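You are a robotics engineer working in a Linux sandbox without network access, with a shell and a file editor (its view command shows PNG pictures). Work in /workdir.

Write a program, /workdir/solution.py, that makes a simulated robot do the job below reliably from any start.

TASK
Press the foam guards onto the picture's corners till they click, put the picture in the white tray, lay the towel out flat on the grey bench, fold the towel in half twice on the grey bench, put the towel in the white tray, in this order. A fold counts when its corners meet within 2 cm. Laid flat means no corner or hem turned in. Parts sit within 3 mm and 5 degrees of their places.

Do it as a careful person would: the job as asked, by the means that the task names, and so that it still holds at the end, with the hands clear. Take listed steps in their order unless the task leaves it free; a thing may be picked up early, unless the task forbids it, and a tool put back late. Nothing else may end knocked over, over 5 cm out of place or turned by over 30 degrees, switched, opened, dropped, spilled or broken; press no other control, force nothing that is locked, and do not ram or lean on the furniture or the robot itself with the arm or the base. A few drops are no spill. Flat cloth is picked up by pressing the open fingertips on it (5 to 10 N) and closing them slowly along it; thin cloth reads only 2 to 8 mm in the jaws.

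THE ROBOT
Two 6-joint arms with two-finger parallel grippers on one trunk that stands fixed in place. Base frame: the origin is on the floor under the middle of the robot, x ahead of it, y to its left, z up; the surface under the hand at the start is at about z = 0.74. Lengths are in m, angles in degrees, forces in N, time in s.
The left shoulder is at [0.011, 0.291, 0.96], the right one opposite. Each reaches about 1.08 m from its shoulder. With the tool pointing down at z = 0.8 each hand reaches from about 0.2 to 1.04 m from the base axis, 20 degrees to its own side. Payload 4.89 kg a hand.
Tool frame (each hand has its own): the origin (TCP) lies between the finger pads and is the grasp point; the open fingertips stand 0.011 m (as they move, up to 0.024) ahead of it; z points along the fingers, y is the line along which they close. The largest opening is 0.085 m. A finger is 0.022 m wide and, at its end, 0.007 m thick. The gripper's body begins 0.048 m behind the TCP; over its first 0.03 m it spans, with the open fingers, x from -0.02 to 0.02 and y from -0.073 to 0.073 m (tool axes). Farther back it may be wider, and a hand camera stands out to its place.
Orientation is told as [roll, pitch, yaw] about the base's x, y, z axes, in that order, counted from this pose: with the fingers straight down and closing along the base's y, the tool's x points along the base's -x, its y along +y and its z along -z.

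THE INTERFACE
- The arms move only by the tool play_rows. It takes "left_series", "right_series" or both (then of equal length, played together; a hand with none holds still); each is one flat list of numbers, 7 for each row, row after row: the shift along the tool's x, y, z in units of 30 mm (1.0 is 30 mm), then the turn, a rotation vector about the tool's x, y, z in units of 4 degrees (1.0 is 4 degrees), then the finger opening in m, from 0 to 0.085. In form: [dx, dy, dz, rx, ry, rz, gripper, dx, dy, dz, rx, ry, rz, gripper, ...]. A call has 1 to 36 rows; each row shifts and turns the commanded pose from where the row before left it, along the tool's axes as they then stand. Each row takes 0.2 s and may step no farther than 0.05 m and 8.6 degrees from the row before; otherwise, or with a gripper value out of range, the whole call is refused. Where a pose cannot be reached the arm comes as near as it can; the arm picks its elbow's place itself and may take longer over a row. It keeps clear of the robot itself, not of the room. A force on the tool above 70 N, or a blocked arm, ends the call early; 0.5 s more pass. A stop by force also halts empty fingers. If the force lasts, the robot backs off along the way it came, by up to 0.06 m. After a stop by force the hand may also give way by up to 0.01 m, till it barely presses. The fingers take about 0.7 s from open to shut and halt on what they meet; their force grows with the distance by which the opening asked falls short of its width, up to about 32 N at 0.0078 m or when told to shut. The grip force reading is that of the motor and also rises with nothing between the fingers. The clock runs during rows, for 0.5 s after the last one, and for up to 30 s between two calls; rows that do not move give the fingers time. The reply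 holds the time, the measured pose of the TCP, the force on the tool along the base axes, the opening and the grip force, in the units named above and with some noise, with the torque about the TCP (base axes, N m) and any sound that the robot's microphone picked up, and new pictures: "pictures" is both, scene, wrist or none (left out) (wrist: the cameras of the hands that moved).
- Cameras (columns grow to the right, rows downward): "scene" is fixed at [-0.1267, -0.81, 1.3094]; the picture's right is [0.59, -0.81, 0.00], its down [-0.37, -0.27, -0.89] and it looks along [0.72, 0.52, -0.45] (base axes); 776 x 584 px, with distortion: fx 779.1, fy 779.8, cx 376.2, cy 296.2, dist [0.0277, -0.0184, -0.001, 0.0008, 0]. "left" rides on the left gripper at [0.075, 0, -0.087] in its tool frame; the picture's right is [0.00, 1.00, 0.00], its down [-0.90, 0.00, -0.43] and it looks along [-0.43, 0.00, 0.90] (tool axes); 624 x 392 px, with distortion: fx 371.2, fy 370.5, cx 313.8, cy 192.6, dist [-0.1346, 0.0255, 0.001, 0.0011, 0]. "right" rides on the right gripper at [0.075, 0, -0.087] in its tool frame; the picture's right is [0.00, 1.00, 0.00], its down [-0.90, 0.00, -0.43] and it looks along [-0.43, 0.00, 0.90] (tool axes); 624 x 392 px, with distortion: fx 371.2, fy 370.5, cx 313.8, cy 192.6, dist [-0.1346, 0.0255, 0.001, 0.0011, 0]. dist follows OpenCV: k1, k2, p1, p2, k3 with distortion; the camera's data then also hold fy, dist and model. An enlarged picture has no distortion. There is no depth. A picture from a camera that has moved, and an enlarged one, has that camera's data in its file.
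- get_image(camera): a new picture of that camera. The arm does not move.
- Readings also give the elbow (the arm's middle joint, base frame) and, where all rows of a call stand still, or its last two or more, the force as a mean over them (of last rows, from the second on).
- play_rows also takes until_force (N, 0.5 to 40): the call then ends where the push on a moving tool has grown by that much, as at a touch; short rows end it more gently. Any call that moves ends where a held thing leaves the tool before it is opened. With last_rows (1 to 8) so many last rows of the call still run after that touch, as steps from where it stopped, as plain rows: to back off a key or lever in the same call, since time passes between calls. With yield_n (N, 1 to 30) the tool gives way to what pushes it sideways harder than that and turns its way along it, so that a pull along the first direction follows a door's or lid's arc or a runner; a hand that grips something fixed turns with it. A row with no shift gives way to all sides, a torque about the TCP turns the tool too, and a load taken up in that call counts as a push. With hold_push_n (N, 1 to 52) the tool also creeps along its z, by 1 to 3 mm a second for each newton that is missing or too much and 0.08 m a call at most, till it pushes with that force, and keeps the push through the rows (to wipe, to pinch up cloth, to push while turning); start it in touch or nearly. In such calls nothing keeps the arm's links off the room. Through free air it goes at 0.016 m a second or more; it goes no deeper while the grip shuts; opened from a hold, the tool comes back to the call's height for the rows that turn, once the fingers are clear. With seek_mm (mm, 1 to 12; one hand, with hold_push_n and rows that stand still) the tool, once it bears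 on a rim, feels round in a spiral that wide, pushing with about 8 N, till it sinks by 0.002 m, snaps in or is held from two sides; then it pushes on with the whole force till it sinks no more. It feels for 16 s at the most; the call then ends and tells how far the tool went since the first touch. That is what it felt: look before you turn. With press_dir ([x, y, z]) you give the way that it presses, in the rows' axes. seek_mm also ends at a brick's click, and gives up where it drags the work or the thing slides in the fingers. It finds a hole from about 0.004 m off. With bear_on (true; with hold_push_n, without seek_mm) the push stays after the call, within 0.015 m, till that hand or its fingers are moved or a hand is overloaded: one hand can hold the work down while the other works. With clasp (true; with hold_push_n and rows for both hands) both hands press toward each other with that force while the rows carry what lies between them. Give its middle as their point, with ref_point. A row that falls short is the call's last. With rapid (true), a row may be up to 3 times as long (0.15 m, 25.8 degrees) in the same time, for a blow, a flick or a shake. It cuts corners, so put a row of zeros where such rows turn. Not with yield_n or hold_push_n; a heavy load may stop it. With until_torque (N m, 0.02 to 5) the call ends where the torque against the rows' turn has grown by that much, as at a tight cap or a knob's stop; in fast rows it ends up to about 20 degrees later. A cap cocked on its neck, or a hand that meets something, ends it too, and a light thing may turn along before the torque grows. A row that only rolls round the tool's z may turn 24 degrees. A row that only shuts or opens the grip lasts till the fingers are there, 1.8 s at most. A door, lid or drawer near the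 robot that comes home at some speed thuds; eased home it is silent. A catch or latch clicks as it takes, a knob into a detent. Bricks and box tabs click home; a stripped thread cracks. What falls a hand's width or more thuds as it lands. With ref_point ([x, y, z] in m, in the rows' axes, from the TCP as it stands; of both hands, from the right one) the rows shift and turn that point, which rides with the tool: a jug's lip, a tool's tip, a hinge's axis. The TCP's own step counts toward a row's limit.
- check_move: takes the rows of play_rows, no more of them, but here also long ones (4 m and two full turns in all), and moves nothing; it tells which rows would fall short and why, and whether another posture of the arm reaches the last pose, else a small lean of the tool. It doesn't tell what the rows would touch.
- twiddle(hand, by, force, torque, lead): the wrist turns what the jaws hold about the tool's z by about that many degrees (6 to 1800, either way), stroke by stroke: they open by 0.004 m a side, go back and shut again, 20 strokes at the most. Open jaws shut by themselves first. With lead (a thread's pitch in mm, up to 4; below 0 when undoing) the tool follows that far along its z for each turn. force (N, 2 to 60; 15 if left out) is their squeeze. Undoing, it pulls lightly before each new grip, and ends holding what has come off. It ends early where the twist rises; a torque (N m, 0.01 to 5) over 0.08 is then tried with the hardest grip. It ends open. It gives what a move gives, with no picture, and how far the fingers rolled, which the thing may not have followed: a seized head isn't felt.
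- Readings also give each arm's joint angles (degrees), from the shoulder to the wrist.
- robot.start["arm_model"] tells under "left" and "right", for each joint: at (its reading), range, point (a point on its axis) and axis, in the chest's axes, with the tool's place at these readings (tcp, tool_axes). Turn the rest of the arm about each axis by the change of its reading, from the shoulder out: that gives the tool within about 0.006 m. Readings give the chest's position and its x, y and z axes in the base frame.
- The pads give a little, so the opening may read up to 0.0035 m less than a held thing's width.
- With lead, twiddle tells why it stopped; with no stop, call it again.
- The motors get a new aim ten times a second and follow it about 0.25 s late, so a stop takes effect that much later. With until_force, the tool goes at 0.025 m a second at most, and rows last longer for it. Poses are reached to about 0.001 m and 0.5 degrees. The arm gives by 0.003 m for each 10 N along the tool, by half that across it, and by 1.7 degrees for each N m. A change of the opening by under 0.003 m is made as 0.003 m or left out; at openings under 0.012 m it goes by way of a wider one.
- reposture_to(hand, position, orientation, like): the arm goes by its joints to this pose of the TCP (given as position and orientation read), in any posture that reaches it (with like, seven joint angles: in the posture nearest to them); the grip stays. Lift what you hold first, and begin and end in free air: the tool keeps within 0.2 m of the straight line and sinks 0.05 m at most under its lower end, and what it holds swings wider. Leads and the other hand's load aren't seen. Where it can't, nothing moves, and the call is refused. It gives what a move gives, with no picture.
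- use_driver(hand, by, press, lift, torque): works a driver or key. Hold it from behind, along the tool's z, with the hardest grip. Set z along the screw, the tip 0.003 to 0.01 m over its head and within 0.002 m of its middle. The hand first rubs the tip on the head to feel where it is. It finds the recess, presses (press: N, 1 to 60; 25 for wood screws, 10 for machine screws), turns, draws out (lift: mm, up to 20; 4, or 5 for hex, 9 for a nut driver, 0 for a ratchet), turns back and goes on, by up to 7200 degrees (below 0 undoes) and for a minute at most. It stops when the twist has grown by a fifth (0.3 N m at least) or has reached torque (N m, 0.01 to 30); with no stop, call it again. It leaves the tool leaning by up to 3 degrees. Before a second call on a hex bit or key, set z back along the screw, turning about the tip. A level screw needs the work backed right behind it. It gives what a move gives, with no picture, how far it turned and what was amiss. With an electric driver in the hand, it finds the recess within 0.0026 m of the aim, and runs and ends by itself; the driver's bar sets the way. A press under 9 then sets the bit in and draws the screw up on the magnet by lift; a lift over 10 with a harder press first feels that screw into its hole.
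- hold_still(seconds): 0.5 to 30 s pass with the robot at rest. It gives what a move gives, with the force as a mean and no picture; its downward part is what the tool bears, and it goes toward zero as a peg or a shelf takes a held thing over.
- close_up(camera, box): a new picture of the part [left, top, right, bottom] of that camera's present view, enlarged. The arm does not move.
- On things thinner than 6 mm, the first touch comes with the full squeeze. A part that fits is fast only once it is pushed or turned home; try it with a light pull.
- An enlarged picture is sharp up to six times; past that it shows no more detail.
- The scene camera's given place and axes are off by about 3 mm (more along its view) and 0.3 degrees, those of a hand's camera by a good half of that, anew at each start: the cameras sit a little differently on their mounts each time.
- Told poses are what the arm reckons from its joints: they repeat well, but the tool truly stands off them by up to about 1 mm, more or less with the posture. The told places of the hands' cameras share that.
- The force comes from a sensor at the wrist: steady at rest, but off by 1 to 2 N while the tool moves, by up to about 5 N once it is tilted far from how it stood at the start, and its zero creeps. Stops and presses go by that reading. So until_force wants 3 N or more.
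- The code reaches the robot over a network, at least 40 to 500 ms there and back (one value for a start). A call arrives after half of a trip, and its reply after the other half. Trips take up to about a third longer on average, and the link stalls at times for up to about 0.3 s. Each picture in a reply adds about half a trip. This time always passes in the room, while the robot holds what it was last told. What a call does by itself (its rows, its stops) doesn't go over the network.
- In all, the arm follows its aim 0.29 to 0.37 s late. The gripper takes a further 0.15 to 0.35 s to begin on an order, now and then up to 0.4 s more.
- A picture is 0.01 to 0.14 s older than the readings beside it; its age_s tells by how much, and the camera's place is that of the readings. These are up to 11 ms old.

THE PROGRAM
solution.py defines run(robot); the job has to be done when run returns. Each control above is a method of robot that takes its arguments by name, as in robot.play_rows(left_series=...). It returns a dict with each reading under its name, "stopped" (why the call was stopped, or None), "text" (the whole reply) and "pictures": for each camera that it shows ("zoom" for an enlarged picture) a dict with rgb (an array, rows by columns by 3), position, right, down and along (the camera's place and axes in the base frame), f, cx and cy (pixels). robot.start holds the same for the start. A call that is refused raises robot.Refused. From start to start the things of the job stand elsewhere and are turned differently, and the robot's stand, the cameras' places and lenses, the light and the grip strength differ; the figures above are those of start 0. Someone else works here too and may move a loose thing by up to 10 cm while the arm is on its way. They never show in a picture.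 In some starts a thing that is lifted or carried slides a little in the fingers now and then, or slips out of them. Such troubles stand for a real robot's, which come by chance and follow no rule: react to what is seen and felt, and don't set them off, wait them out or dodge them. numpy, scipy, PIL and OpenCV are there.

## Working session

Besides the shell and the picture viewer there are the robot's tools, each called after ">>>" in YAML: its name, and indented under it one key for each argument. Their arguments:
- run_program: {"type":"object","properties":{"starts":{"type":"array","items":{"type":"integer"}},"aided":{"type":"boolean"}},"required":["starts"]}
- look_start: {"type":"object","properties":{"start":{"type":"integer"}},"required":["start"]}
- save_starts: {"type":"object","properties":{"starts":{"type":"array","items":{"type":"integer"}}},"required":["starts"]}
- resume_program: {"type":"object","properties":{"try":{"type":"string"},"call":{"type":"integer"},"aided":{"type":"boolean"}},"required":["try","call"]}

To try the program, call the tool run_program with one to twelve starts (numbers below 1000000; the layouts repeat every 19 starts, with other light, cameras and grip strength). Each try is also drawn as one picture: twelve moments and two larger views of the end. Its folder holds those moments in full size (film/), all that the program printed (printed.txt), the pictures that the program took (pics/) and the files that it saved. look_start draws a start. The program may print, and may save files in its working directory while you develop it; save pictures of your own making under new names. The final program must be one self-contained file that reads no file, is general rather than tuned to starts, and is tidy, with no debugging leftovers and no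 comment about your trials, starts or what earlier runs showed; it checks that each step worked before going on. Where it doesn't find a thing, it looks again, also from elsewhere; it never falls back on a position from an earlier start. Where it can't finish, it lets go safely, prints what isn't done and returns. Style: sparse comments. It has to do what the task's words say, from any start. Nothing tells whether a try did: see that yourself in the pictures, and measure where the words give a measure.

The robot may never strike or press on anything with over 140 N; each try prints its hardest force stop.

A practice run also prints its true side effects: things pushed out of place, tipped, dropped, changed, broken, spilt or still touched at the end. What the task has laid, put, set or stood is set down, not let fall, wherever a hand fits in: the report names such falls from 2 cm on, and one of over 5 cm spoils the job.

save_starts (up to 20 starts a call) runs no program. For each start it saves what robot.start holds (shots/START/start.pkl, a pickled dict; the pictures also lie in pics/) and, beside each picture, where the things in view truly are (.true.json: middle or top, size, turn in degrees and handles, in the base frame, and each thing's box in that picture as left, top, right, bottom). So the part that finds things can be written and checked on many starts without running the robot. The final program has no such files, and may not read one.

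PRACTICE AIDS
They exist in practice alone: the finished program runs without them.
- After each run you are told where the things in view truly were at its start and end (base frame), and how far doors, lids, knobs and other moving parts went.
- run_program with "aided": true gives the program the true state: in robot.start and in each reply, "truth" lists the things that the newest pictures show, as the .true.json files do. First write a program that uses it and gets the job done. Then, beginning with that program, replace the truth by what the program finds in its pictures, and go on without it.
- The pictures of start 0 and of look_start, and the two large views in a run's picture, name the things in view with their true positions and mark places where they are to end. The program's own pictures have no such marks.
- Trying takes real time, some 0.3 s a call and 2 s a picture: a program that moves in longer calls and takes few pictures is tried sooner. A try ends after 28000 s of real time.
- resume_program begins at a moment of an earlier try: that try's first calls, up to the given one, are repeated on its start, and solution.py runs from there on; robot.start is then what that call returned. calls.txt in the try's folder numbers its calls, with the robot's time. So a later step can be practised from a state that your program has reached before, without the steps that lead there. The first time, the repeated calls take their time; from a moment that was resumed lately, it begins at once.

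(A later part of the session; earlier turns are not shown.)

View /workdir/pics/m.png

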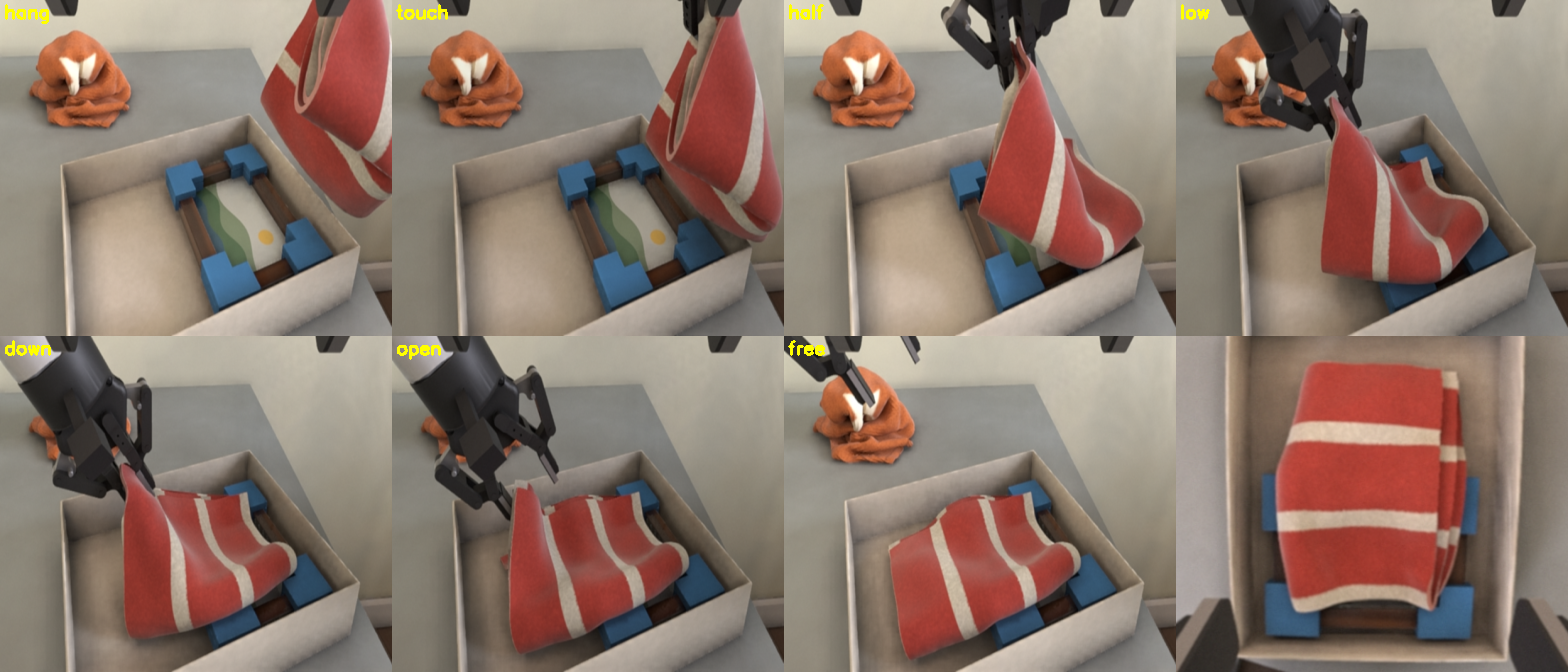

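```bash
cd /workdir/dev; wc -l *.py; cat build.sh lab.sh var.sh; cat main.py
```

```text
    60 base.py
    39 cam.py
   112 cloth.py
    34 data.py
    46 debug.py
    30 e1.py
    89 e10.py
    30 e11.py
    11 e12.py
    38 e13.py
    35 e14.py
    36 e15.py
    17 e16.py
     5 e17.py
    17 e18.py
    15 e19.py
    19 e2.py
    28 e20.py
    11 e21.py
    38 e22.py
    41 e23.py
    42 e24.py
    15 e25.py
    39 e26.py
    23 e27.py
    48 e28.py
    20 e29.py
    33 e3.py
    53 e30.py
    23 e31.py
    40 e32.py
    46 e33.py
    29 e34.py
    48 e35.py
     6 e4.py
    35 e5.py
    23 e6.py
    34 e7.py
    44 e8.py
    82 e9.py
    43 exp.py
    33 fake.py
    21 kcheck.py
    56 kin.py
    76 lab.py
    25 layouts.py
    14 main.py
    13 mont.py
   124 rig.py
   404 rigid.py
    56 scout.py
   187 see.py
   244 soft.py
    78 things.py
    11 util.py
  2819 total
#!/bin/bash
# build.sh [final]
cd /workdir/dev
parts="base kin rig see things cloth scout rigid soft main"
python3 - "$1" $parts <<'P'
import sys,os,re
final=sys.argv[1]=='final'; out=[]
for p in sys.argv[2:]:
    if os.path.exists(p+'.py'): out.append(open(p+'.py').read().strip('\n'))
    if p=='base' and not final: out.append(open('debug.py').read().strip('\n'))
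s='\n\n\n'.join(out)+'\n'
if final: s=''.join(l for l in s.splitlines(True) if not l.rstrip().endswith('#D'))
open('/workdir/solution.py','w').write(s)
P
python3 -m py_compile /workdir/solution.py && wc -l /workdir/solution.py
#!/bin/bash
cd /workdir/dev; for p in base debug kin rig see things cloth scout rigid soft $*; do cat $p.py; echo; echo; done > ../solution.py; python3 -m py_compile ../solution.py
#!/bin/bash
cd /workdir; sed -i "s/^V = .*/V = $2/" dev/$1.py; dev/lab.sh e21 $1
def run(robot):
    job = Job(robot)
    try:
        job.survey()
        job.fit_guards()
        job.slide_board(clearing=True)
        job.box_picture()
        corners = job.lay_flat()
        job.fold_lengthwise(corners)
        job.box_towel(job.fold_across(corners))
        job.restore_board()
    except Unfinished as e:
        print('Not done:', e)
    job.travel(PARK, pictures='both')
```

```bash
cd /workdir/dev; cat soft.py
```

```text
TIP = 0.0235
LIFTING = ((0.015, 0.79, 57), (0.13, 0.92, 75), (0.17, 1.03, 75))
LAYING = ((0.206, 1.043, 75), (0.206, 0.983, 75), (0.191, 0.948, 75), (0.045, 0.844, 64), (0.02, 0.819, 60), (0.008, 0.814, 60))


def tip_at(p, R, grip=None):
    """The tool pose that puts the shut fingertips at p."""
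    return np.asarray(p, float) - TIP * R[:, 2], R, grip


def by_corner(pose, flip, steps):
    """Tool poses for the folded towel, held by the open corner at pose; a step is the way along its diagonal, the height and the slope."""
    diagonal, level = heading(pose[2] - 30), tilt(down(pose[2] + flip), heading(pose[2]), 90)
    return [tip_at(place(pose, (0.06, -0.02), z) + run * diagonal, tilt(level, diagonal, -slope)) for run, z, slope in steps]


class Job(Packer):
    """Adds the steps with the towel."""

    def __init__(self, robot):
        super().__init__(robot)
        self.home, self.clicked = None, set()
        absorb(robot.start)  #D

    def tip(self, h):
        return self.pos[h] + TIP * self.rot[h][:, 2]

    def see_towel(self, z=BENCH + 0.005, views=()):
        """Looks until the towel's whole outline has been in sight."""
        views, spot = list(views), self.towel.centre
        elsewhere = iter([(0.55, self.lane), (0.75, self.lane), (0.6, self.lane - 0.25), (0.6, self.lane + 0.2)])
        for n in range(6):
            if n or not views:
                views.append(self.look('right', at(spot, z), 0.42, 0))
            towel = Cloth(views, (0.6, self.lane), 0.46, z)
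            spot = towel.hidden if towel.found else next(elsewhere, None)
            if spot is None or towel.found and n >= 3:
                break
        if not towel.found:
            raise Unfinished('the towel was not found')
        self.towel = towel
        return towel

    def see_lane(self, x, z=BENCH + 0.005):
        """Looks down on the lane with both cameras."""
        self.travel({h: (np.array([x, self.lane + 0.14 * SIDE[h], 1.0]), down(-90 * SIDE[h]), OPEN) for h in HANDS}, pictures='wrist')
        return self.see_towel(z, [self.view(h) for h in HANDS])

    def pinch(self, spots, opening=0.04):
        """Presses the open fingertips on the cloth and shuts them slowly; tells if every hand holds some."""
        self.travel(PARK | {h: tip_at(at(p, 0.82), R, opening) for h, (p, R) in spots.items()})
        self.go({h: tip_at(at(p, 0.775), R) for h, (p, R) in spots.items()})
        for h, (p, R) in spots.items():
            self.move(h, tip_at(at(p, BENCH - 0.005), R), until_force=4)
        self.go(*[{h: (None, None, w) for h in spots} for w in (*np.arange(opening - 0.006, 0.011, -0.006), 0.0)], hold_push_n=7)
        self.go({h: (self.pos[h] + 0.03 * UP,) for h in spots})
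        log('pinch', [(self.gap(h), mm(own()[np.linalg.norm(own() - self.tip(h), axis=1).argmin()] - self.tip(h)), int(np.linalg.norm(own() - self.tip(h), axis=1).argmin())) for h in spots])  #D
        return all(self.gap(h) > 0.0015 for h in spots)

    def let_go(self, hands, opening=0.04):
        """Lowers held cloth until it touches, and opens."""
        self.go({h: tip_at(at(self.tip(h), BENCH + 0.02), self.rot[h]) for h in hands}, until_force=4)
        self.go({h: (None, None, opening) for h in hands} | {'rows': 3}, {h: (at(self.pos[h], 0.88),) for h in hands})

    def uncover(self):
        """Draws the towel off the board if it reaches the picture or the guards."""
        for _ in range(3):
            cloth = self.towel.chart.P[cv2.erode(self.towel.mask, disc(0.008, self.towel.chart.res)) > 0]
            inside = -beyond(self.board, BOARD_SIZE, cloth)
            over, free = cloth[inside > -0.008], cloth[inside < -0.045]
            if np.sum(inside > 0.004) < 20 or not len(free):
                return
            spot = free[np.argmin(np.linalg.norm(free - over.mean(0), axis=1))]
            way = unit(at(spot - over.mean(0), 0))
            log('uncover', len(over), spot.round(3), way.round(2), mm(own()))  #D
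            if self.pinch({'left': (spot, down(wrap(bearing(way), 180)))}):
                reach = np.max((spot - over) @ way) - 0.02
                self.move('left', tip_at(at(spot + 0.3 * reach * way, 0.84), self.rot['left']), tip_at(at(spot + reach * way, 0.82), self.rot['left']), step=0.02)
            self.let_go(['left'])
            self.see_towel(BENCH + 0.01)
            log('uncovered', mm(own()), towel_fact())  #D

    def abreast(self, x, z, width, lean=0, grip=None, **pace):
        """Both hands' fingertips side by side over the lane."""
        return {h: tip_at((x, self.lane + SIDE[h] * width / 2, z), tilt(down(0), X, lean), grip) for h in HANDS} | pace

    def edge_grips(self, towel, tried):
        """The two pinches to lift the towel by, and whether its body will hang on the hands' far side."""
        plans = []
        for (cost, first, second), beyond_hands in itertools.product(towel.edges(), (True, False)):
            half = [min((bearing(tip.behind) - bearing(tip.ahead)) % 360 / 2, 28) for tip in (first, second)]
            pinches = [(first.point + 0.027 * turn(UP, half[0]) @ first.ahead, first.ahead),
                       (second.point + 0.027 * turn(UP, -half[1]) @ second.behind, second.behind)]
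            spots = {h: (p, down(bearing(along) + 90 * SIDE[h])) for h, (p, along) in zip(HANDS, pinches[::1 if beyond_hands else -1])}
            swing = abs(wrap(bearing(spots['left'][0] - spots['right'][0]) - 90))
            cost += sum(weight for pair, weight in tried if all(apart(p, q) < 0.045 for (p, _), q in zip(pinches, pair)))
            if swing < 125:
                plans.append((cost + swing / 1000 + 0.03 * (not beyond_hands), spots, beyond_hands, [p for p, _ in pinches]))
        for _, spots, beyond_hands, pair in sorted(plans, key=lambda plan: plan[0]):
            if self.can_pinch(spots):
                tried.append([pair, 0.12])
                log('edge %.2f' % _, beyond_hands, mm(pair), [round(lean_and_yaw(R)[1]) for _, R in spots.values()], 'of', len(plans), 'best %.2f' % min(p[0] for p in plans))  #D
                return spots, beyond_hands
        return None, None

    def can_pinch(self, spots):
        """Whether the fingers clear the tray and the arms have room from there to the middle of the lane."""
        way = {}
        for h, (p, R) in spots.items():
            yaw = lean_and_yaw(R)[1]
            if beyond(self.tray, TRAY_SIZE, place((*p[:2], yaw), oblong(0.044, 0.11))).min() < 0 or p[0] < self.front:
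                return False
            end = self.abreast(self.shelf_free, 1.0, 0.18)[h][0]
            way[h] = [tip_at(at(p, 0.745), R)] + [(at(p, 0.97) * (1 - t) + end * t, down(yaw * (1 - t))) for t in np.linspace(0, 1, 9)]
        return self.room(way) >= -0.005

    @property
    def shelf_free(self):
        """How far out upright hands can be held high."""
        return min(0.6, self.front + SHELF_SETBACK - 0.09)

    def drape(self, toward):
        """Lifts the towel by an edge, draws the edge taut and lays the towel toward the robot or away from it."""
        both, x = self.abreast, self.shelf_free
        self.go({h: (at(self.pos[h], 0.95),) for h in HANDS}, both(x, 1.0, 0.18), both(x, 1.165, 0.18))
        self.go(both(x, 1.165, 0.35), until_force=3)
        width = self.pos['left'][1] - self.pos['right'][1] - 0.003
        log('taut %.3f' % width, [self.gap(h) for h in HANDS])  #D
        if toward:
            swing = [both(x + 0.18, 1.16, width, 55, step=0.03), both(0.92, 1.16, width, 68, step=0.03), both(0.92, 1.16, width, 68, rows=4)]
            x, short = self.near + 0.01, 0.06
        else:
            swing = [both(self.near - 0.08, 1.165, width, step=0.025), both(self.near - 0.08, 1.165, width, rows=4)]
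            x, short = self.near + 0.39, -0.06
        self.go(*swing, both(x + short, 0.79, width, step=0.025), both(x, 0.75, width, step=0.02))
        wide = max(0.33, width + 0.02)
        self.go(both(x, 0.75, width + 0.02, 0, 0.03, rows=3), both(x, 0.746, min(width + 0.04, wide)), both(x, 0.746, wide, step=0.01), both(x, 0.83, wide))

    def lay_flat(self):
        towel, tried = self.see_towel(BENCH + 0.008), []
        for _ in range(14):
            spots, toward = self.edge_grips(towel, tried)
            if spots is None:
                raise Unfinished('the towel shows no two corners to take it by')
            if self.pinch(spots):
                tried[-1][1] = 0.3
                self.drape(toward)
            else:
                self.let_go(HANDS)
            towel = self.see_lane(self.near + 0.22)
            corners = towel.flat()
            if corners is not None and apart(corners.mean(0), (self.near + 0.2, self.lane)) < 0.08:
                return corners
        raise Unfinished('the towel does not lie flat')

    def scoop(self, spots, depth, push, lean, layers):
        """Takes an edge: one finger pins the cloth that far in while the other pushes the edge up against it.
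        A spot is a point on the edge, the way out across the edge and the upright tool's rotation."""
        wide, pinned = (depth + 0.011) / math.cos(math.radians(lean)), 0.011 * (layers > 2)

        def pose(h, opening, rise):
            p, out, R = spots[h]
            sin = max(math.sin(math.radians(lean)), pinned / (opening + 0.007))
            R, inner = tilt(R, -out, math.degrees(math.asin(sin))), max(0.002 * layers, (opening + 0.007) * sin)
            return at(p - out * depth, BENCH + inner + rise) + (out * math.sqrt(1 - sin ** 2) - UP * sin) * opening / 2 - tip_lead(opening) * R[:, 2], R

        rise = max(0.004, LAYER * layers + 0.002 - max(0.002 * layers, (wide + 0.007) * math.sin(math.radians(lean))))
        self.travel({h: (*pose(h, wide, rise + 0.06), wide) for h in spots})
        self.go({h: pose(h, wide, rise) for h in spots}, step=0.03)
        narrow = max(0.012, 0.004 * layers)
        steps = np.linspace(wide, narrow, int((wide - narrow) / 0.004) + 1)
        self.go({h: () for h in spots} | {'rows': 6},
                *[{h: (*pose(h, now, rise), ask) for h in spots} for now, ask in zip([*steps, 0.003 * layers + 0.001], [*steps[1:], 0.0, 0.0])],
                hold_push_n=push)
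        log('scoop', [(self.gap(h), round(self.tip(h)[2], 4)) for h in spots])  #D
        return all(self.gap(h) > 0.001 for h in spots)

    def carry_over(self, goals, way, peak, end, lean):
        """Arches the held edge over to the goals and slips the fingers off it."""
        start, R = {h: self.tip(h) for h in goals}, dict(self.rot)
        length = np.mean([apart(start[h], goals[h]) for h in goals])

        def leg(t, z, **pace):
            return {h: tip_at(at(start[h] + (goals[h] - start[h]) * t, z), tilt(R[h], way, -lean * t)) for h in goals} | pace

        self.go(leg(0.03 / length, BENCH + 0.048), leg(0.38, BENCH + peak), leg(0.62, BENCH + peak - 0.005),
                leg(1 - 0.025 / length, end + 0.03), leg(1, end, step=0.012), step=0.022)
        self.go({h: () for h in goals}, pictures='wrist')  #D
        log('held', [self.gap(h) for h in goals], [(np.round(1000 * (own()[own()[:, 2] > 0.748] - self.tip(h)))).astype(int).tolist() for h in ('right',)])  #D
        self.go({h: (self.pos[h] + 0.006 * way, None, 0.03) for h in goals} | {'rows': 3},
                {h: (self.pos[h] + 0.035 * UP + 0.012 * way,) for h in goals} | {'step': 0.012},
                {h: (at(self.pos[h] + 0.012 * way, 0.9), R[h]) for h in goals})

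    def fold_lengthwise(self, corners):
        near_right, far_right, far_left, near_left = corners
        hem, goal = unit(far_left - far_right), unit(near_left - near_right)
        out, way = np.cross(hem, UP), np.cross(UP, goal)
        spots = {h: (p - SIDE[h] * 0.02 * hem, out, down(bearing(out) - 90 * SIDE[h])) for h, p in zip(HANDS, (far_left, far_right))}
        self.scoop(spots, 0.037, 7, 2, 1)
        self.carry_over({'left': near_left - 0.016 * goal - 0.031 * way, 'right': near_right + 0.028 * goal - 0.031 * way}, way, 0.133, 0.755, 0)
        before = own()  #D
        towel = self.see_lane(self.near + 0.1, BENCH + 0.008)
        log('FOLD1', mm(own()[1] - own()[2]), mm(own()[0] - own()[3]), 'STILL', mm(own() - before), 'seen', mm(towel.corners()[0] - corners[[0, 0, 3, 3]]), towel_fact())  #D
        return towel

    def fold_across(self, corners):
        near_right, _, _, near_left = corners
        way = unit(near_left - near_right)
        along = np.cross(way, UP)
        back, short = {'left': 0.178, 'right': 0.024}, {'left': 0.024, 'right': 0.018}
        self.scoop({h: (near_right + along * back[h], -way, tilt(down(bearing(along)), -along * SIDE[h], 9)) for h in HANDS}, 0.033, 8, 9, 2)
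        self.carry_over({h: near_left + along * (back[h] + 0.003) - short[h] * way for h in HANDS}, way, 0.098, 0.764, 39)
        self.towel.centre = near_left + 0.1 * along - 0.07 * way
        towel = self.see_towel(BENCH + 0.012)
        log('FOLD2', *spread(), 'seen', mm(towel.corners()[0] - near_left), 'c2', mm(own()[np.linalg.norm(own() - near_left, axis=1).argmin()] - near_left), towel_fact())  #D
        return towel

    def laying(self, flip):
        """The way down into the tray for the hanging towel: its closed end onto the picture, its corners over the free floor."""
        yaw = self.tray[2] + math.copysign(90, local(self.tray, self.frame)[1])
        if abs(local(self.tray, self.frame)[1]) < 0.02 or math.cos(math.radians(yaw)) > 0:
            yaw = 180 + wrap(yaw, 180)
        return by_corner(at(place((*self.tray[:2], yaw), (-0.11, 0.076)), yaw), flip, LAYING), yaw

    def box_towel(self, towel):
        h = 'right'
        _, _, far_left, near_left = towel.corners()[0]
        yaw = bearing(far_left - near_left)
        self.locate_tray()
        self.locate_frame(h)
        flip = max((90, -90), key=lambda flip: self.ease(h, *self.laying(flip)[0], *by_corner(at(near_left, yaw), flip, LIFTING)))
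        self.scoop({h: (near_left + 0.02 * heading(yaw - 90), -heading(yaw), down(yaw + flip))}, 0.06, 8, 10, 4)
        self.move(h, *by_corner(at(near_left, yaw), flip, LIFTING), step=0.025)
        log('lifted', self.gap(h))  #D
        way, yaw = self.laying(flip)
        self.move(h, way[0], (), (), step=0.025)
        if self.watch_tray():
            way, yaw = self.laying(flip)
        log('carried', self.gap(h), *spread(yaw))  #D
        self.move(h, *way, step=0.02)
        p = self.pos[h] - 0.06 * self.rot[h][:, 2]
        self.move(h, (None, None, 0.05), (), (), (p,), (at(p, 0.95),), step=0.025)
        self.look(h, at(self.tray, 0.78), 0.32, yaw)
        log('BOXED', round(yaw), *spread(yaw), 'c', mm(local((*self.tray[:2], yaw), own()[own()[:, 2].argmin()])), towel_fact())  #D
```

```bash
cd /workdir/dev; cat rigid.py
```

```text
class Unfinished(Exception):
    pass


def seat(frame, k):
    """The pose of a guard on the frame's corner k."""
    corner = -(oblong(*FRAME_SIZE) - oblong(0.037, 0.037))[k]
    return np.array([*place(frame, corner)[:2], frame[2] + 90 * k])


def beyond(pose, size, P):
    """How far points lie outside an oblong thing."""
    return (np.abs(local(pose, P)) - np.array(size) / 2).max(-1)


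def bar_grips(frame):
    """Tool poses over the middles of the frame's long bars."""
    return [(place(frame, (0, side * (FRAME_SIZE[1] - BAR) / 2), 0.8), down(frame[2] + flip)) for side in (1, -1) for flip in (0, 180)]


class Packer(Scout):
    """The steps with the board, the guards and the picture."""

    def overlook(self, x, slant, spread=0.0):
        self.travel({h: eye(np.array([x, (0.285 + spread) * SIDE[h] - 0.135, BENCH]), 0.54, 0, slant) for h in HANDS}, pictures='wrist')
        return [self.view(h) for h in HANDS]

    def survey(self):
        """Finds the bench's front edge first, since the shelf over the bench limits the later views."""
        views = []
        for x, spread in ((0.36, 0), (0.4, 0.12)):
            views += self.overlook(x, -2, spread)
            front = find_front(views)
            if front is not None:
                break
        else:
            raise Unfinished('the bench was not found')
        self.front = front
        for depth, slant, spread in ((0.42, 18, 0), (0.25, 8, 0.12), (0.5, 26, 0.2)):
            views += self.overlook(front + depth, slant, spread)
            self.tray = find_tray(views, (0.6, -0.45), (0.4, 0.45))
            self.frame = find_frame(views, (0.6, 0.05), (0.4, 0.5))
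            self.board = None if self.frame is None else find_board(views, self.frame, 0.3, front)
            self.towel = Cloth(views, (0.6, -0.1), (0.45, 0.45), BENCH + 0.01)
            if self.tray is not None and self.board is not None and self.towel.found:
                self.plan_lane()
                log('survey', len(views), 'front %.3f' % front, fact(self, 'grey bench'), miss(self, 'white tray', self.tray), miss(self, 'picture', self.frame), miss(self, 'picture board', self.board))  #D
                return
        raise Unfinished('the board, the picture, the towel and the tray were not all found')

    def ground(self, p):
        """The height of what lies under p."""
        if beyond(self.tray, TRAY_SIZE, p) < 0:
            return TRAY_FLOOR
        return BOARD_TOP if beyond(self.board, BOARD_SIZE, p) < 0 else BENCH

    def locate_frame(self, h, aside=0.0):
        """Looks at the picture from above, or from that far toward the board's middle."""
        foot, yaw = self.ground(self.frame), lean_and_yaw(self.rot[h])[1]
        spot = at(self.frame, foot) + aside * unit(at(self.board - self.frame, 0))
        for rise, half, yaw in ((0.3, 0.14, yaw + wrap(self.frame[2] - yaw, 180)), (0.45, 0.3, 0), (0.5, 0.45, 90 * SIDE[h])):
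            view = self.look(h, spot, rise, yaw)
            frame = find_frame([view], self.frame, half, foot)
            if frame is not None:
                frame[2] = self.frame[2] + wrap(frame[2] - self.frame[2], 180)
                shifted, self.frame = apart(frame, self.frame) > 0.025, frame
                if shifted and foot == TRAY_FLOOR:
                    self.locate_tray()
                elif shifted:
                    self.locate_board(self.board)
                return self.locate_frame(h, aside) if shifted or self.ground(frame) != foot else view
        raise Unfinished('the picture was not found')

    def grip_frame(self, h, grip):
        """Takes the frame by a long bar; grip is an index into bar_grips."""
        (p, R), foot = bar_grips(self.frame)[grip], self.ground(self.frame)
        self.travel({h: (at(p, foot + 0.1), R, 0.034)}, pictures='wrist')
        frame, agree = fit_frame([self.view(h)], self.frame, foot)
        log('bar agree %.2f' % agree, miss(self, 'picture', frame))  #D
        if agree < 0.4:
            return False
        self.frame = frame
        p, R = bar_grips(frame)[grip]
        self.move(h, (at(p, foot + 0.052), R))
        self.move(h, (at(p, foot + 0.021),), until_force=4)
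        if self.pos[h][2] < foot + 0.037:
            self.move(h, (self.pos[h] + 0.002 * UP,), (None, None, 0.0))
            if abs(self.gap(h) - BAR) < 0.004:
                return True
        self.move(h, (None, None, 0.034), (at(p, foot + 0.1),))
        return False

    def plan_lane(self):
        """Chooses the strip of bench for the towel: beside the tray and in reach of both hands."""
        self.near = max(0.40, self.front + 0.035)
        tray_side = place(self.tray, oblong(*TRAY_SIZE))[:, 1].max()
        self.lane = max(tray_side + 0.228, 0.595 - math.sqrt(max(0.885 ** 2 - (self.near + 0.155) ** 2, 0)))

    def board_shift(self, clearing):
        """The slide of the board that brings the guards' work, or else the picture, in easy reach, and may free the lane."""
        def cost(shift):
            work = [apart(p + shift, BASE['left']) for p in place(self.board, oblong(0.133, 0.25))]
            far = min(apart(p + shift, BASE['right']) for p, _ in bar_grips(self.frame)) if clearing else max(work)
            overhang = self.front + 0.09 - self.board[0] - shift[0]
            return abs(shift[0]) + np.maximum((far - 0.87, (0.325 - min(work)) * (not clearing), overhang), 0) @ (10, 5, 20)

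        self.plan_lane()
        aside = max(0, self.lane + 0.20 - place(self.board, oblong(*BOARD_SIZE))[:, 1].min()) * clearing
        return min((aside * Y + dx * X for dx in np.arange(-20, 21) / 100), key=cost)

    def slide_board(self, clearing):
        """Slides the board by the picture, which sits between its stops."""
        h = 'left'
        for _ in range(5):
            shift = self.board_shift(clearing)
            if np.linalg.norm(shift) < 0.015 or self.ground(self.frame) != BOARD_TOP:
                return
            grips = bar_grips(self.frame)
            grip = min(range(4), key=lambda k: apart(grips[k][0], self.board) + 1e-4 * abs(wrap(lean_and_yaw(grips[k][1])[1]))
                       - 20 * min(self.ease(h, grips[k], (grips[k][0] + shift, grips[k][1])), 0))
            if self.grip_frame(h, grip):
                self.home = self.board if self.home is None else self.home
                start = self.pos[h].copy()
                self.move(h, (start + shift[1] * Y - 0.001 * UP,), (start + shift - 0.001 * UP,), step=0.013)
                moved = at(self.pos[h] - start, 0)
                self.frame, self.board = self.frame + moved, self.board + moved
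                self.move(h, (None, None, 0.034), (at(self.pos[h], 0.86),))
            self.locate_board(self.board)
            self.locate_frame(h)
            log('pulled', shift.round(3), 'lane %.3f %.3f' % (self.near, self.lane), miss(self, 'picture board', self.board), miss(self, 'picture', self.frame))  #D
        raise Unfinished('the board could not be slid out of the way')

    def locate_board(self, near):
        views = []
        for rise, yaw, half in ((0.42, 0, 0.3), (0.45, 60, 0.3), (0.5, -50, 0.45)):
            views.append(self.look('left', at(near, BOARD_TOP), rise, yaw))
            board = find_board(views, near, half, self.front)
            if board is not None and apart(board, near) > 0.05 and len(views) == 1:
                near = board
            elif board is not None:
                board[2] = self.board[2] + wrap(board[2] - self.board[2], 180)
                self.board = board
                return views
        raise Unfinished('the board was not found')

    def loose_guards(self, view):
        """Looks for guards that are on no corner yet; gives each with the height of its top and the view that shows it."""
        spot = at(2 * self.board - self.frame, BOARD_TOP)
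        for rise, yaw in ((0, 0), (0.3, None), (0.4, 0), (0.4, 90), (0.5, -60)):
            if rise:
                view = self.look('left', spot if yaw is None else at(self.board, BOARD_TOP), rise, yaw)
            for top in GUARD_TOPS[:3 if rise else 1]:
                guards = [(guard, top, view) for guard in find_guards([view], spot, 0.14 + rise / 2, top)
                          if all(apart(guard, seat(self.frame, k)) > 0.025 for k in self.clicked)]
                if guards:
                    return guards
        raise Unfinished('no loose guard was found')

    def fit_guards(self):
        """Each guard goes on the corner that matches its place among the four."""
        h = 'left'
        self.uncover()
        self.slide_board(clearing=False)
        guards = self.loose_guards(self.locate_frame(h, 0.04))
        self.calibrate(h, [guard for guard, _, _ in guards], guards[0][1])
        for _ in range(10):
            guards, plans = self.loose_guards(self.locate_frame(h, 0.04)), []
            log('frame', miss(self, 'picture', self.frame), 'loose', len(guards))  #D
            for n, side in itertools.product(range(len(guards)), (0, 1)):
                strays = {k: apart(guards[n][0], self.stock(k)) for k in {0, 1, 2, 3} - self.clicked}
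                corners = sorted(strays, key=strays.get)
                start, end = (self.guard_grip(pose, side) for pose in (guards[n][0], seat(self.frame, corners[0])))
                way = self.path([{h: self.unwound(h, *start)}, {h: end}], 0.03)[h]
                plans.append((len(way) - 20000 * min(self.ease(h, *way[1:]) - 0.008, 0) + 100 * (strays[corners[0]] > 0.025), n, side, corners))
            _, n, side, corners = min(plans)
            over = self.take_guard(*guards[n], side)
            k = None if over is None else self.set_guard(corners, side, over)
            if k is not None and self.press_guard(k):
                self.clicked.add(k)
            if len(self.clicked) == 4:
                return
        raise Unfinished('not all guards clicked on')

    def stock(self, k):
        """The place on the board's free half that matches corner k."""
        return 2 * self.board - self.frame + 0.8 * (seat(self.frame, k) - self.frame)

    @staticmethod
    def guard_grip(pose, side, z=0.8):
        """The tool pose across a guard's full width, with the camera on its inner side."""
        return place(pose, np.roll((-0.007, 0), side), z), down(pose[2] + 180 + 90 * side)

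    def take_guard(self, guard, top, overview, side):
        """Grips a loose guard; gives how far the TCP then stands over its top."""
        h, sight = 'left', at(guard, top) - overview.c
        above = self.unwound(h, *self.guard_grip(guard, side, max(top, GUARD_TOPS[0]) + 0.065))
        self.travel({h: (*above, 0.062)}, height=0.84, pictures='wrist')
        view, fits = self.view(h), []
        for z in GUARD_TOPS:
            guess = at(overview.c + sight * (z - overview.c[2]) / sight[2], guard[2])
            pose, agree = fit_guard([view], guess, z, (0.007, 0.005, 0.003, 0.0015))
            fits.append((agree - 40 * apart(pose, guess), z, pose))
        agree, top, guard = max(fits, key=lambda fit: fit[0])
        log('guard', [round(f[0], 2) for f in fits], miss(self, 'corner guard', guard, 360))  #D
        if agree < 0.4:
            return None
        p, R = self.unwound(h, *self.guard_grip(guard, side, top + GUARD_GRIP))
        self.move(h, (p + 0.017 * UP, R))
        self.move(h, (p,), until_force=5)
        if not self.cut:
            self.move(h, *[(None, None, opening) for opening in (0.05, 0.045, 0.04, 0.035, 0.031, 0.027)])
            log(' grip', self.gap(h), self.last[h + '_finger_force'], self.force(h), inhand(self, side), 'over %.1f' % (1000 * (self.measured(h)[0][2] - top - GUARD_GRIP)))  #D
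            if not self.cut and self.holds_guard():
                return self.measured(h)[0][2] - top
        self.move(h, (None, None, 0.07), (p + 0.06 * UP,))
        return None

    def holds_guard(self):
        return 0.0283 < self.gap('left') < 0.051 and self.squeeze('left') > 6

    def see_held(self, side, over):
        """The pose of the held guard, which the grip may squash, and how well the picture agrees."""
        view, (p, R) = self.view('left'), self.measured('left')
        held = at(p + 0.007 * R[:, 0], lean_and_yaw(R)[1] - 180 - 90 * side)
        return fit_guard([view], held, p[2] - over, (0.007, 0.005, 0.003, 0.0015), np.roll((1, min(self.gap('left') / 0.048, 1)), side))

    def set_guard(self, corners, side, over):
        """Carries the held guard low to the first of the corners that takes it and starts it on; gives that corner."""
        h, foot = 'left', self.ground(self.frame)
        level = foot + FRAME_HEIGHT + GUARD_HEIGHT
        for k in corners:
            p, R = self.guard_grip(seat(self.frame, k), side, level + over + 0.004)
            self.move(h, (at(self.pos[h], 0.819),), (at(p, 0.819), R), (p,), (), (), (), step=0.03, pictures='wrist')
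            for attempt in range(5):
                if self.squeeze(h) < 6:
                    self.move(h, (None, None, OPEN), (at(self.pos[h], 0.86),))
                    return None
                squashed = self.gap(h) < 0.045
                held, agree = self.see_held(side, over)
                frame, fits = fit_frame([self.view(h)], self.frame, foot)
                log(' over', k, self.gap(h), 'agree %.2f %.2f' % (agree, fits), 'over %.1f' % (1000 * (over - GUARD_GRIP)), inhand(self, side), miss(self, 'corner guard', held, 360), 'seat', seatmiss(self.frame, k), seatmiss(frame, k))  #D
                if agree < 0.4 or fits < 0.3 or apart(frame, self.frame) > 0.008 or squashed and attempt:
                    break
                goal, rest = seat(frame if attempt % 2 else self.frame, k), level + over
                spin = turn(UP, wrap(goal[2] - held[2]))
                p, R = at(goal, rest + 0.003) + spin @ at(self.pos[h] - held, 0), spin @ self.rot[h]
                self.move(h, (p, R), (), pictures='wrist' if squashed else 'none')
                if squashed:
                    continue
                self.heard = ''
                self.move(h, (at(p, rest - 0.0085),), step=0.003, until_force=6)
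                sunk = rest - self.pos[h][2]
                log(' in %.1f' % (1000 * sunk), self.force(h), truemiss(k, self.frame))  #D
                if sunk < -0.003:
                    over -= sunk
                elif sunk < 0.007:
                    self.move(h, (), (), (), hold_push_n=15, seek_mm=4)
                    log(' seek %.1f' % (1000 * (rest - self.measured(h)[0][2])), self.force(h), truemiss(k, self.frame))  #D
                if self.measured(h)[0][2] < rest - 0.005:
                    self.move(h, (None, None, 0.06), (at(self.pos[h], rest + 0.03),))
                    return k
                self.move(h, (at(p, level + over + 0.004),), (), pictures='wrist')
            if not squashed:
                break
        p, R = self.guard_grip(at(self.stock(k), seat(self.frame, k)[2]), side, 0.819)
        self.move(h, (at(self.pos[h], 0.819),), (p, R), step=0.03)
        self.move(h, (at(p, self.ground(p) + GUARD_HEIGHT + over - 0.004),), until_force=4)
        self.move(h, (None, None, 0.07), (at(p, 0.86),))
        return None

    def press_guard(self, k):
        """Presses a started guard home with shut fingers."""
        h, home = 'left', self.ground(self.frame) + FRAME_HEIGHT + GUARD_CAP + tip_lead(0)
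        for spot in ((-0.005, -0.005), (0.006, -0.009), (-0.009, 0.006)):
            p = place(seat(self.frame, k), spot, home)
            self.move(h, (None, None, 0.0), (p + 0.03 * UP,), (p + 0.013 * UP,))
            self.move(h, (p - 0.004 * UP,), step=0.004, until_force=5)
            if self.pos[h][2] > home - 0.003:
                self.go({h: (), 'rows': 6}, hold_push_n=35)
            level = self.measured(h)[0][2] - home
            log(' press %.1f' % (1000 * level), 'snap' in self.heard, self.force(h))  #D
            self.move(h, (p + 0.03 * UP,))
            if 'snap' in self.heard and abs(level) < 0.003:
                return True
            if level > 0.0075:
                break
        return False

    def watch_tray(self):
        """Checks with the left camera that the tray is still where it was; tells if it has moved."""
        self.travel({'left': eye(at(self.tray, TRAY_RIM), 0.4, -90, 45)}, pictures='wrist')
        tray = find_tray([self.view('left')], self.tray, 0.3)
        log('watch', None if tray is None else miss(self, 'white tray', tray))  #D
        if tray is None or apart(tray, self.tray) < 0.015:
            return False
        tray[2] = self.tray[2] + wrap(tray[2] - self.tray[2], 180)
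        if self.ground(self.frame) == TRAY_FLOOR:
            self.frame = at(place(tray, local(self.tray, self.frame)), self.frame[2] + tray[2] - self.tray[2])
        self.tray = tray
        return True

    def locate_tray(self):
        views = []
        for rise, yaw in ((0.42, 0), (0.45, 70), (0.5, -50)):
            views.append(self.look('right', at(self.tray, TRAY_RIM), rise, yaw))
            tray = find_tray(views, self.tray, 0.33)
            if tray is not None:
                self.tray = tray
                return views
        raise Unfinished('the tray was not found')

    def berth(self, grip, offset):
        """The picture's pose that far toward the tray's near end, with the gripped bar toward the tray's middle."""
        inward = 180 + wrap(self.tray[2] + 90, 180)
        return at(at(self.tray, 0) + offset * heading(inward), inward + (90 if grip < 2 else -90))

    def box_picture(self):
        """Sets the picture down clear of the walls and slides it to the near end, which leaves the towel room to unroll."""
        h = 'right'
        for _ in range(4):
            self.locate_tray()
            self.locate_frame(h)
            foot = self.ground(self.frame)
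            plans = []
            for grip in range(4):
                start, end = bar_grips(self.frame)[grip], bar_grips(self.berth(grip, 0.03))[grip]
                rolls = arm_shape(h, *map(np.array, zip(start, end)))[1]
                ease = min(self.ease(h, start, end, (start[0] + 0.06 * UP, start[1])), abs(beyond(self.tray, TRAY_SIZE, start[0])) - 0.03)
                plans.append((abs(rolls[1] - rolls[0]) + abs(rolls[0]) / 4 - 20000 * min(ease - 0.01, 0), grip))
            _, grip = min(plans)
            if not self.grip_frame(h, grip):
                continue
            lift = self.pos[h][2] - foot
            high = TRAY_RIM + 0.045 + lift
            p, R = bar_grips(self.berth(grip, 0.03))[grip]
            self.move(h, (at(self.pos[h], high),), (at(p, high), R), step=0.03)
            log('carried', self.gap(h), self.force(h), fact(self, 'picture'))  #D
            if self.gap(h) > 0.01 and self.watch_tray():
                p, R = bar_grips(self.berth(grip, 0.03))[grip]
                self.move(h, (at(p, high), R), step=0.03)
            if self.gap(h) > 0.01:
                self.move(h, (at(p, TRAY_FLOOR + lift - 0.004),), until_force=5)
                if 0.003 < self.pos[h][2] - TRAY_FLOOR - lift < 0.04:
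                    self.move(h, (at(p, TRAY_FLOOR + lift),), until_force=12)
                log('set down %.1f' % (1000 * (self.pos[h][2] - lift - TRAY_FLOOR)), self.force(h))  #D
                if self.pos[h][2] - TRAY_FLOOR - lift < 0.01:
                    self.move(h, (self.pos[h] + 0.002 * UP,))
                    self.move(h, (at(bar_grips(self.berth(grip, 0.063))[grip][0], self.pos[h][2]),), step=0.005, until_force=6)
            self.frame = self.berth(grip, 0.03) + at(self.pos[h] - p, 0)
            self.move(h, (None, None, 0.034), (), (at(self.pos[h], 0.86),))
            view = self.locate_frame(h)
            log('boxed', miss(self, 'picture', self.frame), fact(self, 'picture'))  #D
            if beyond(self.tray, TRAY_SIZE, place(self.frame, oblong(*FRAME_SIZE))).max() < 0:
                top, seats = TRAY_FLOOR + FRAME_HEIGHT + GUARD_CAP, [seat(self.frame, k) for k in range(4)]
                fits = [fit_guard([view], pose, top) for pose in seats]
                log('seats', [(round(agree, 2), round(1000 * apart(pose, goal), 1)) for (pose, agree), goal in zip(fits, seats)])  #D
                if any(agree < 0.4 or apart(pose, goal) > 0.004 for (pose, agree), goal in zip(fits, seats)):
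                    print('A guard does not seem to sit on its corner.')
                self.calibrate(h, seats, top)
                return
        raise Unfinished('the picture is not in the tray')

    def board_push(self, start, shift, swing=0.0):
        """The margin and the first and last tool pose of a push on the edge of the board at start, along one of its axes."""
        yaw, end, plans = bearing(shift), start + shift, []
        back = np.abs(local((0, 0, start[2]), unit(shift))) @ BOARD_SIZE / 2 + 0.011
        rim = place(end, oblong(*BOARD_SIZE) * np.array([1, 0.5, 0])[:, None, None])
        for flip, lean in itertools.product((0, 180), (0, 25)):
            first, last = [(at(pose, BENCH + 0.005 + lean / 6000) - (back + gap + lean / 8000) * heading(a) - tip_lead(OPEN) * R[:, 2], R)
                           for pose, gap, a in ((start, 0.018, yaw), (end, 0, yaw + swing)) for R in [tilt(down(a + flip), -heading(a), lean)]]
            margin = min(0.01, self.ease('left', first, last, (first[0] + 0.1 * UP, first[1])), min(first[0][0], last[0][0]) - 0.25,
                         end[0] - min(self.front + 0.07, start[0]), beyond(self.tray, TRAY_SIZE, rim).min() - 0.02, self.front + 0.62 - rim[..., 0].max())
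            plans.append((margin - 1e-6 * abs(wrap(yaw + flip)) - 1e-4 * lean, first, last))
        return max(plans, key=lambda plan: plan[0])

    def restore_board(self):
        """Pushes the board back to its place with both fingertips on an edge, in steps along its own axes."""
        h = 'left'
        for _ in range(10):
            if self.home is None:
                return
            self.locate_board(self.board)
            off, twist = local(self.board, self.home), wrap(self.home[2] - self.board[2], 180)
            log('restore', (off * 1000).round(), round(twist, 1), miss(self, 'picture board', self.board))  #D
            if np.linalg.norm(off) < 0.015 and abs(twist) < 8:
                return
            legs = [math.copysign(max(abs(d), 0.004), d) * heading(self.board[2] + 90 * axis) for axis, d in enumerate(off) if abs(d) > 0.008 or abs(twist) >= 8]
            plans = []
            for stairs, order in itertools.product((1, 2, 3), (1, -1)):
                shifts = np.array(legs[::order] * stairs) / stairs
                margins = [self.board_push(self.board + done - shift, shift)[0] for done, shift in zip(np.cumsum(shifts, 0), shifts)]
                plans.append((min(margins) + 5 * min(margins[0], 0) - 0.001 * stairs + 0.001 * np.linalg.norm(shifts[0]), shifts[0]))
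            shift = max(plans, key=lambda plan: plan[0])[1]
            margin, first, last = self.board_push(self.board, shift, np.clip(twist, -15, 15))
            if margin < -0.02:
                break
            way = unit(shift)
            self.travel({h: (first[0] + 0.025 * UP, first[1], OPEN)}, height=0.84)
            self.move(h, (first[0],), until_force=5)
            if not self.cut:
                self.move(h, (first[0] + 0.018 * way,), last, step=0.016)
                self.board = self.board + shift
            self.move(h, (self.pos[h] - 0.008 * way,), (at(self.pos[h], 0.86) - 0.008 * way,))
        raise Unfinished('the board is not back in its place')
```

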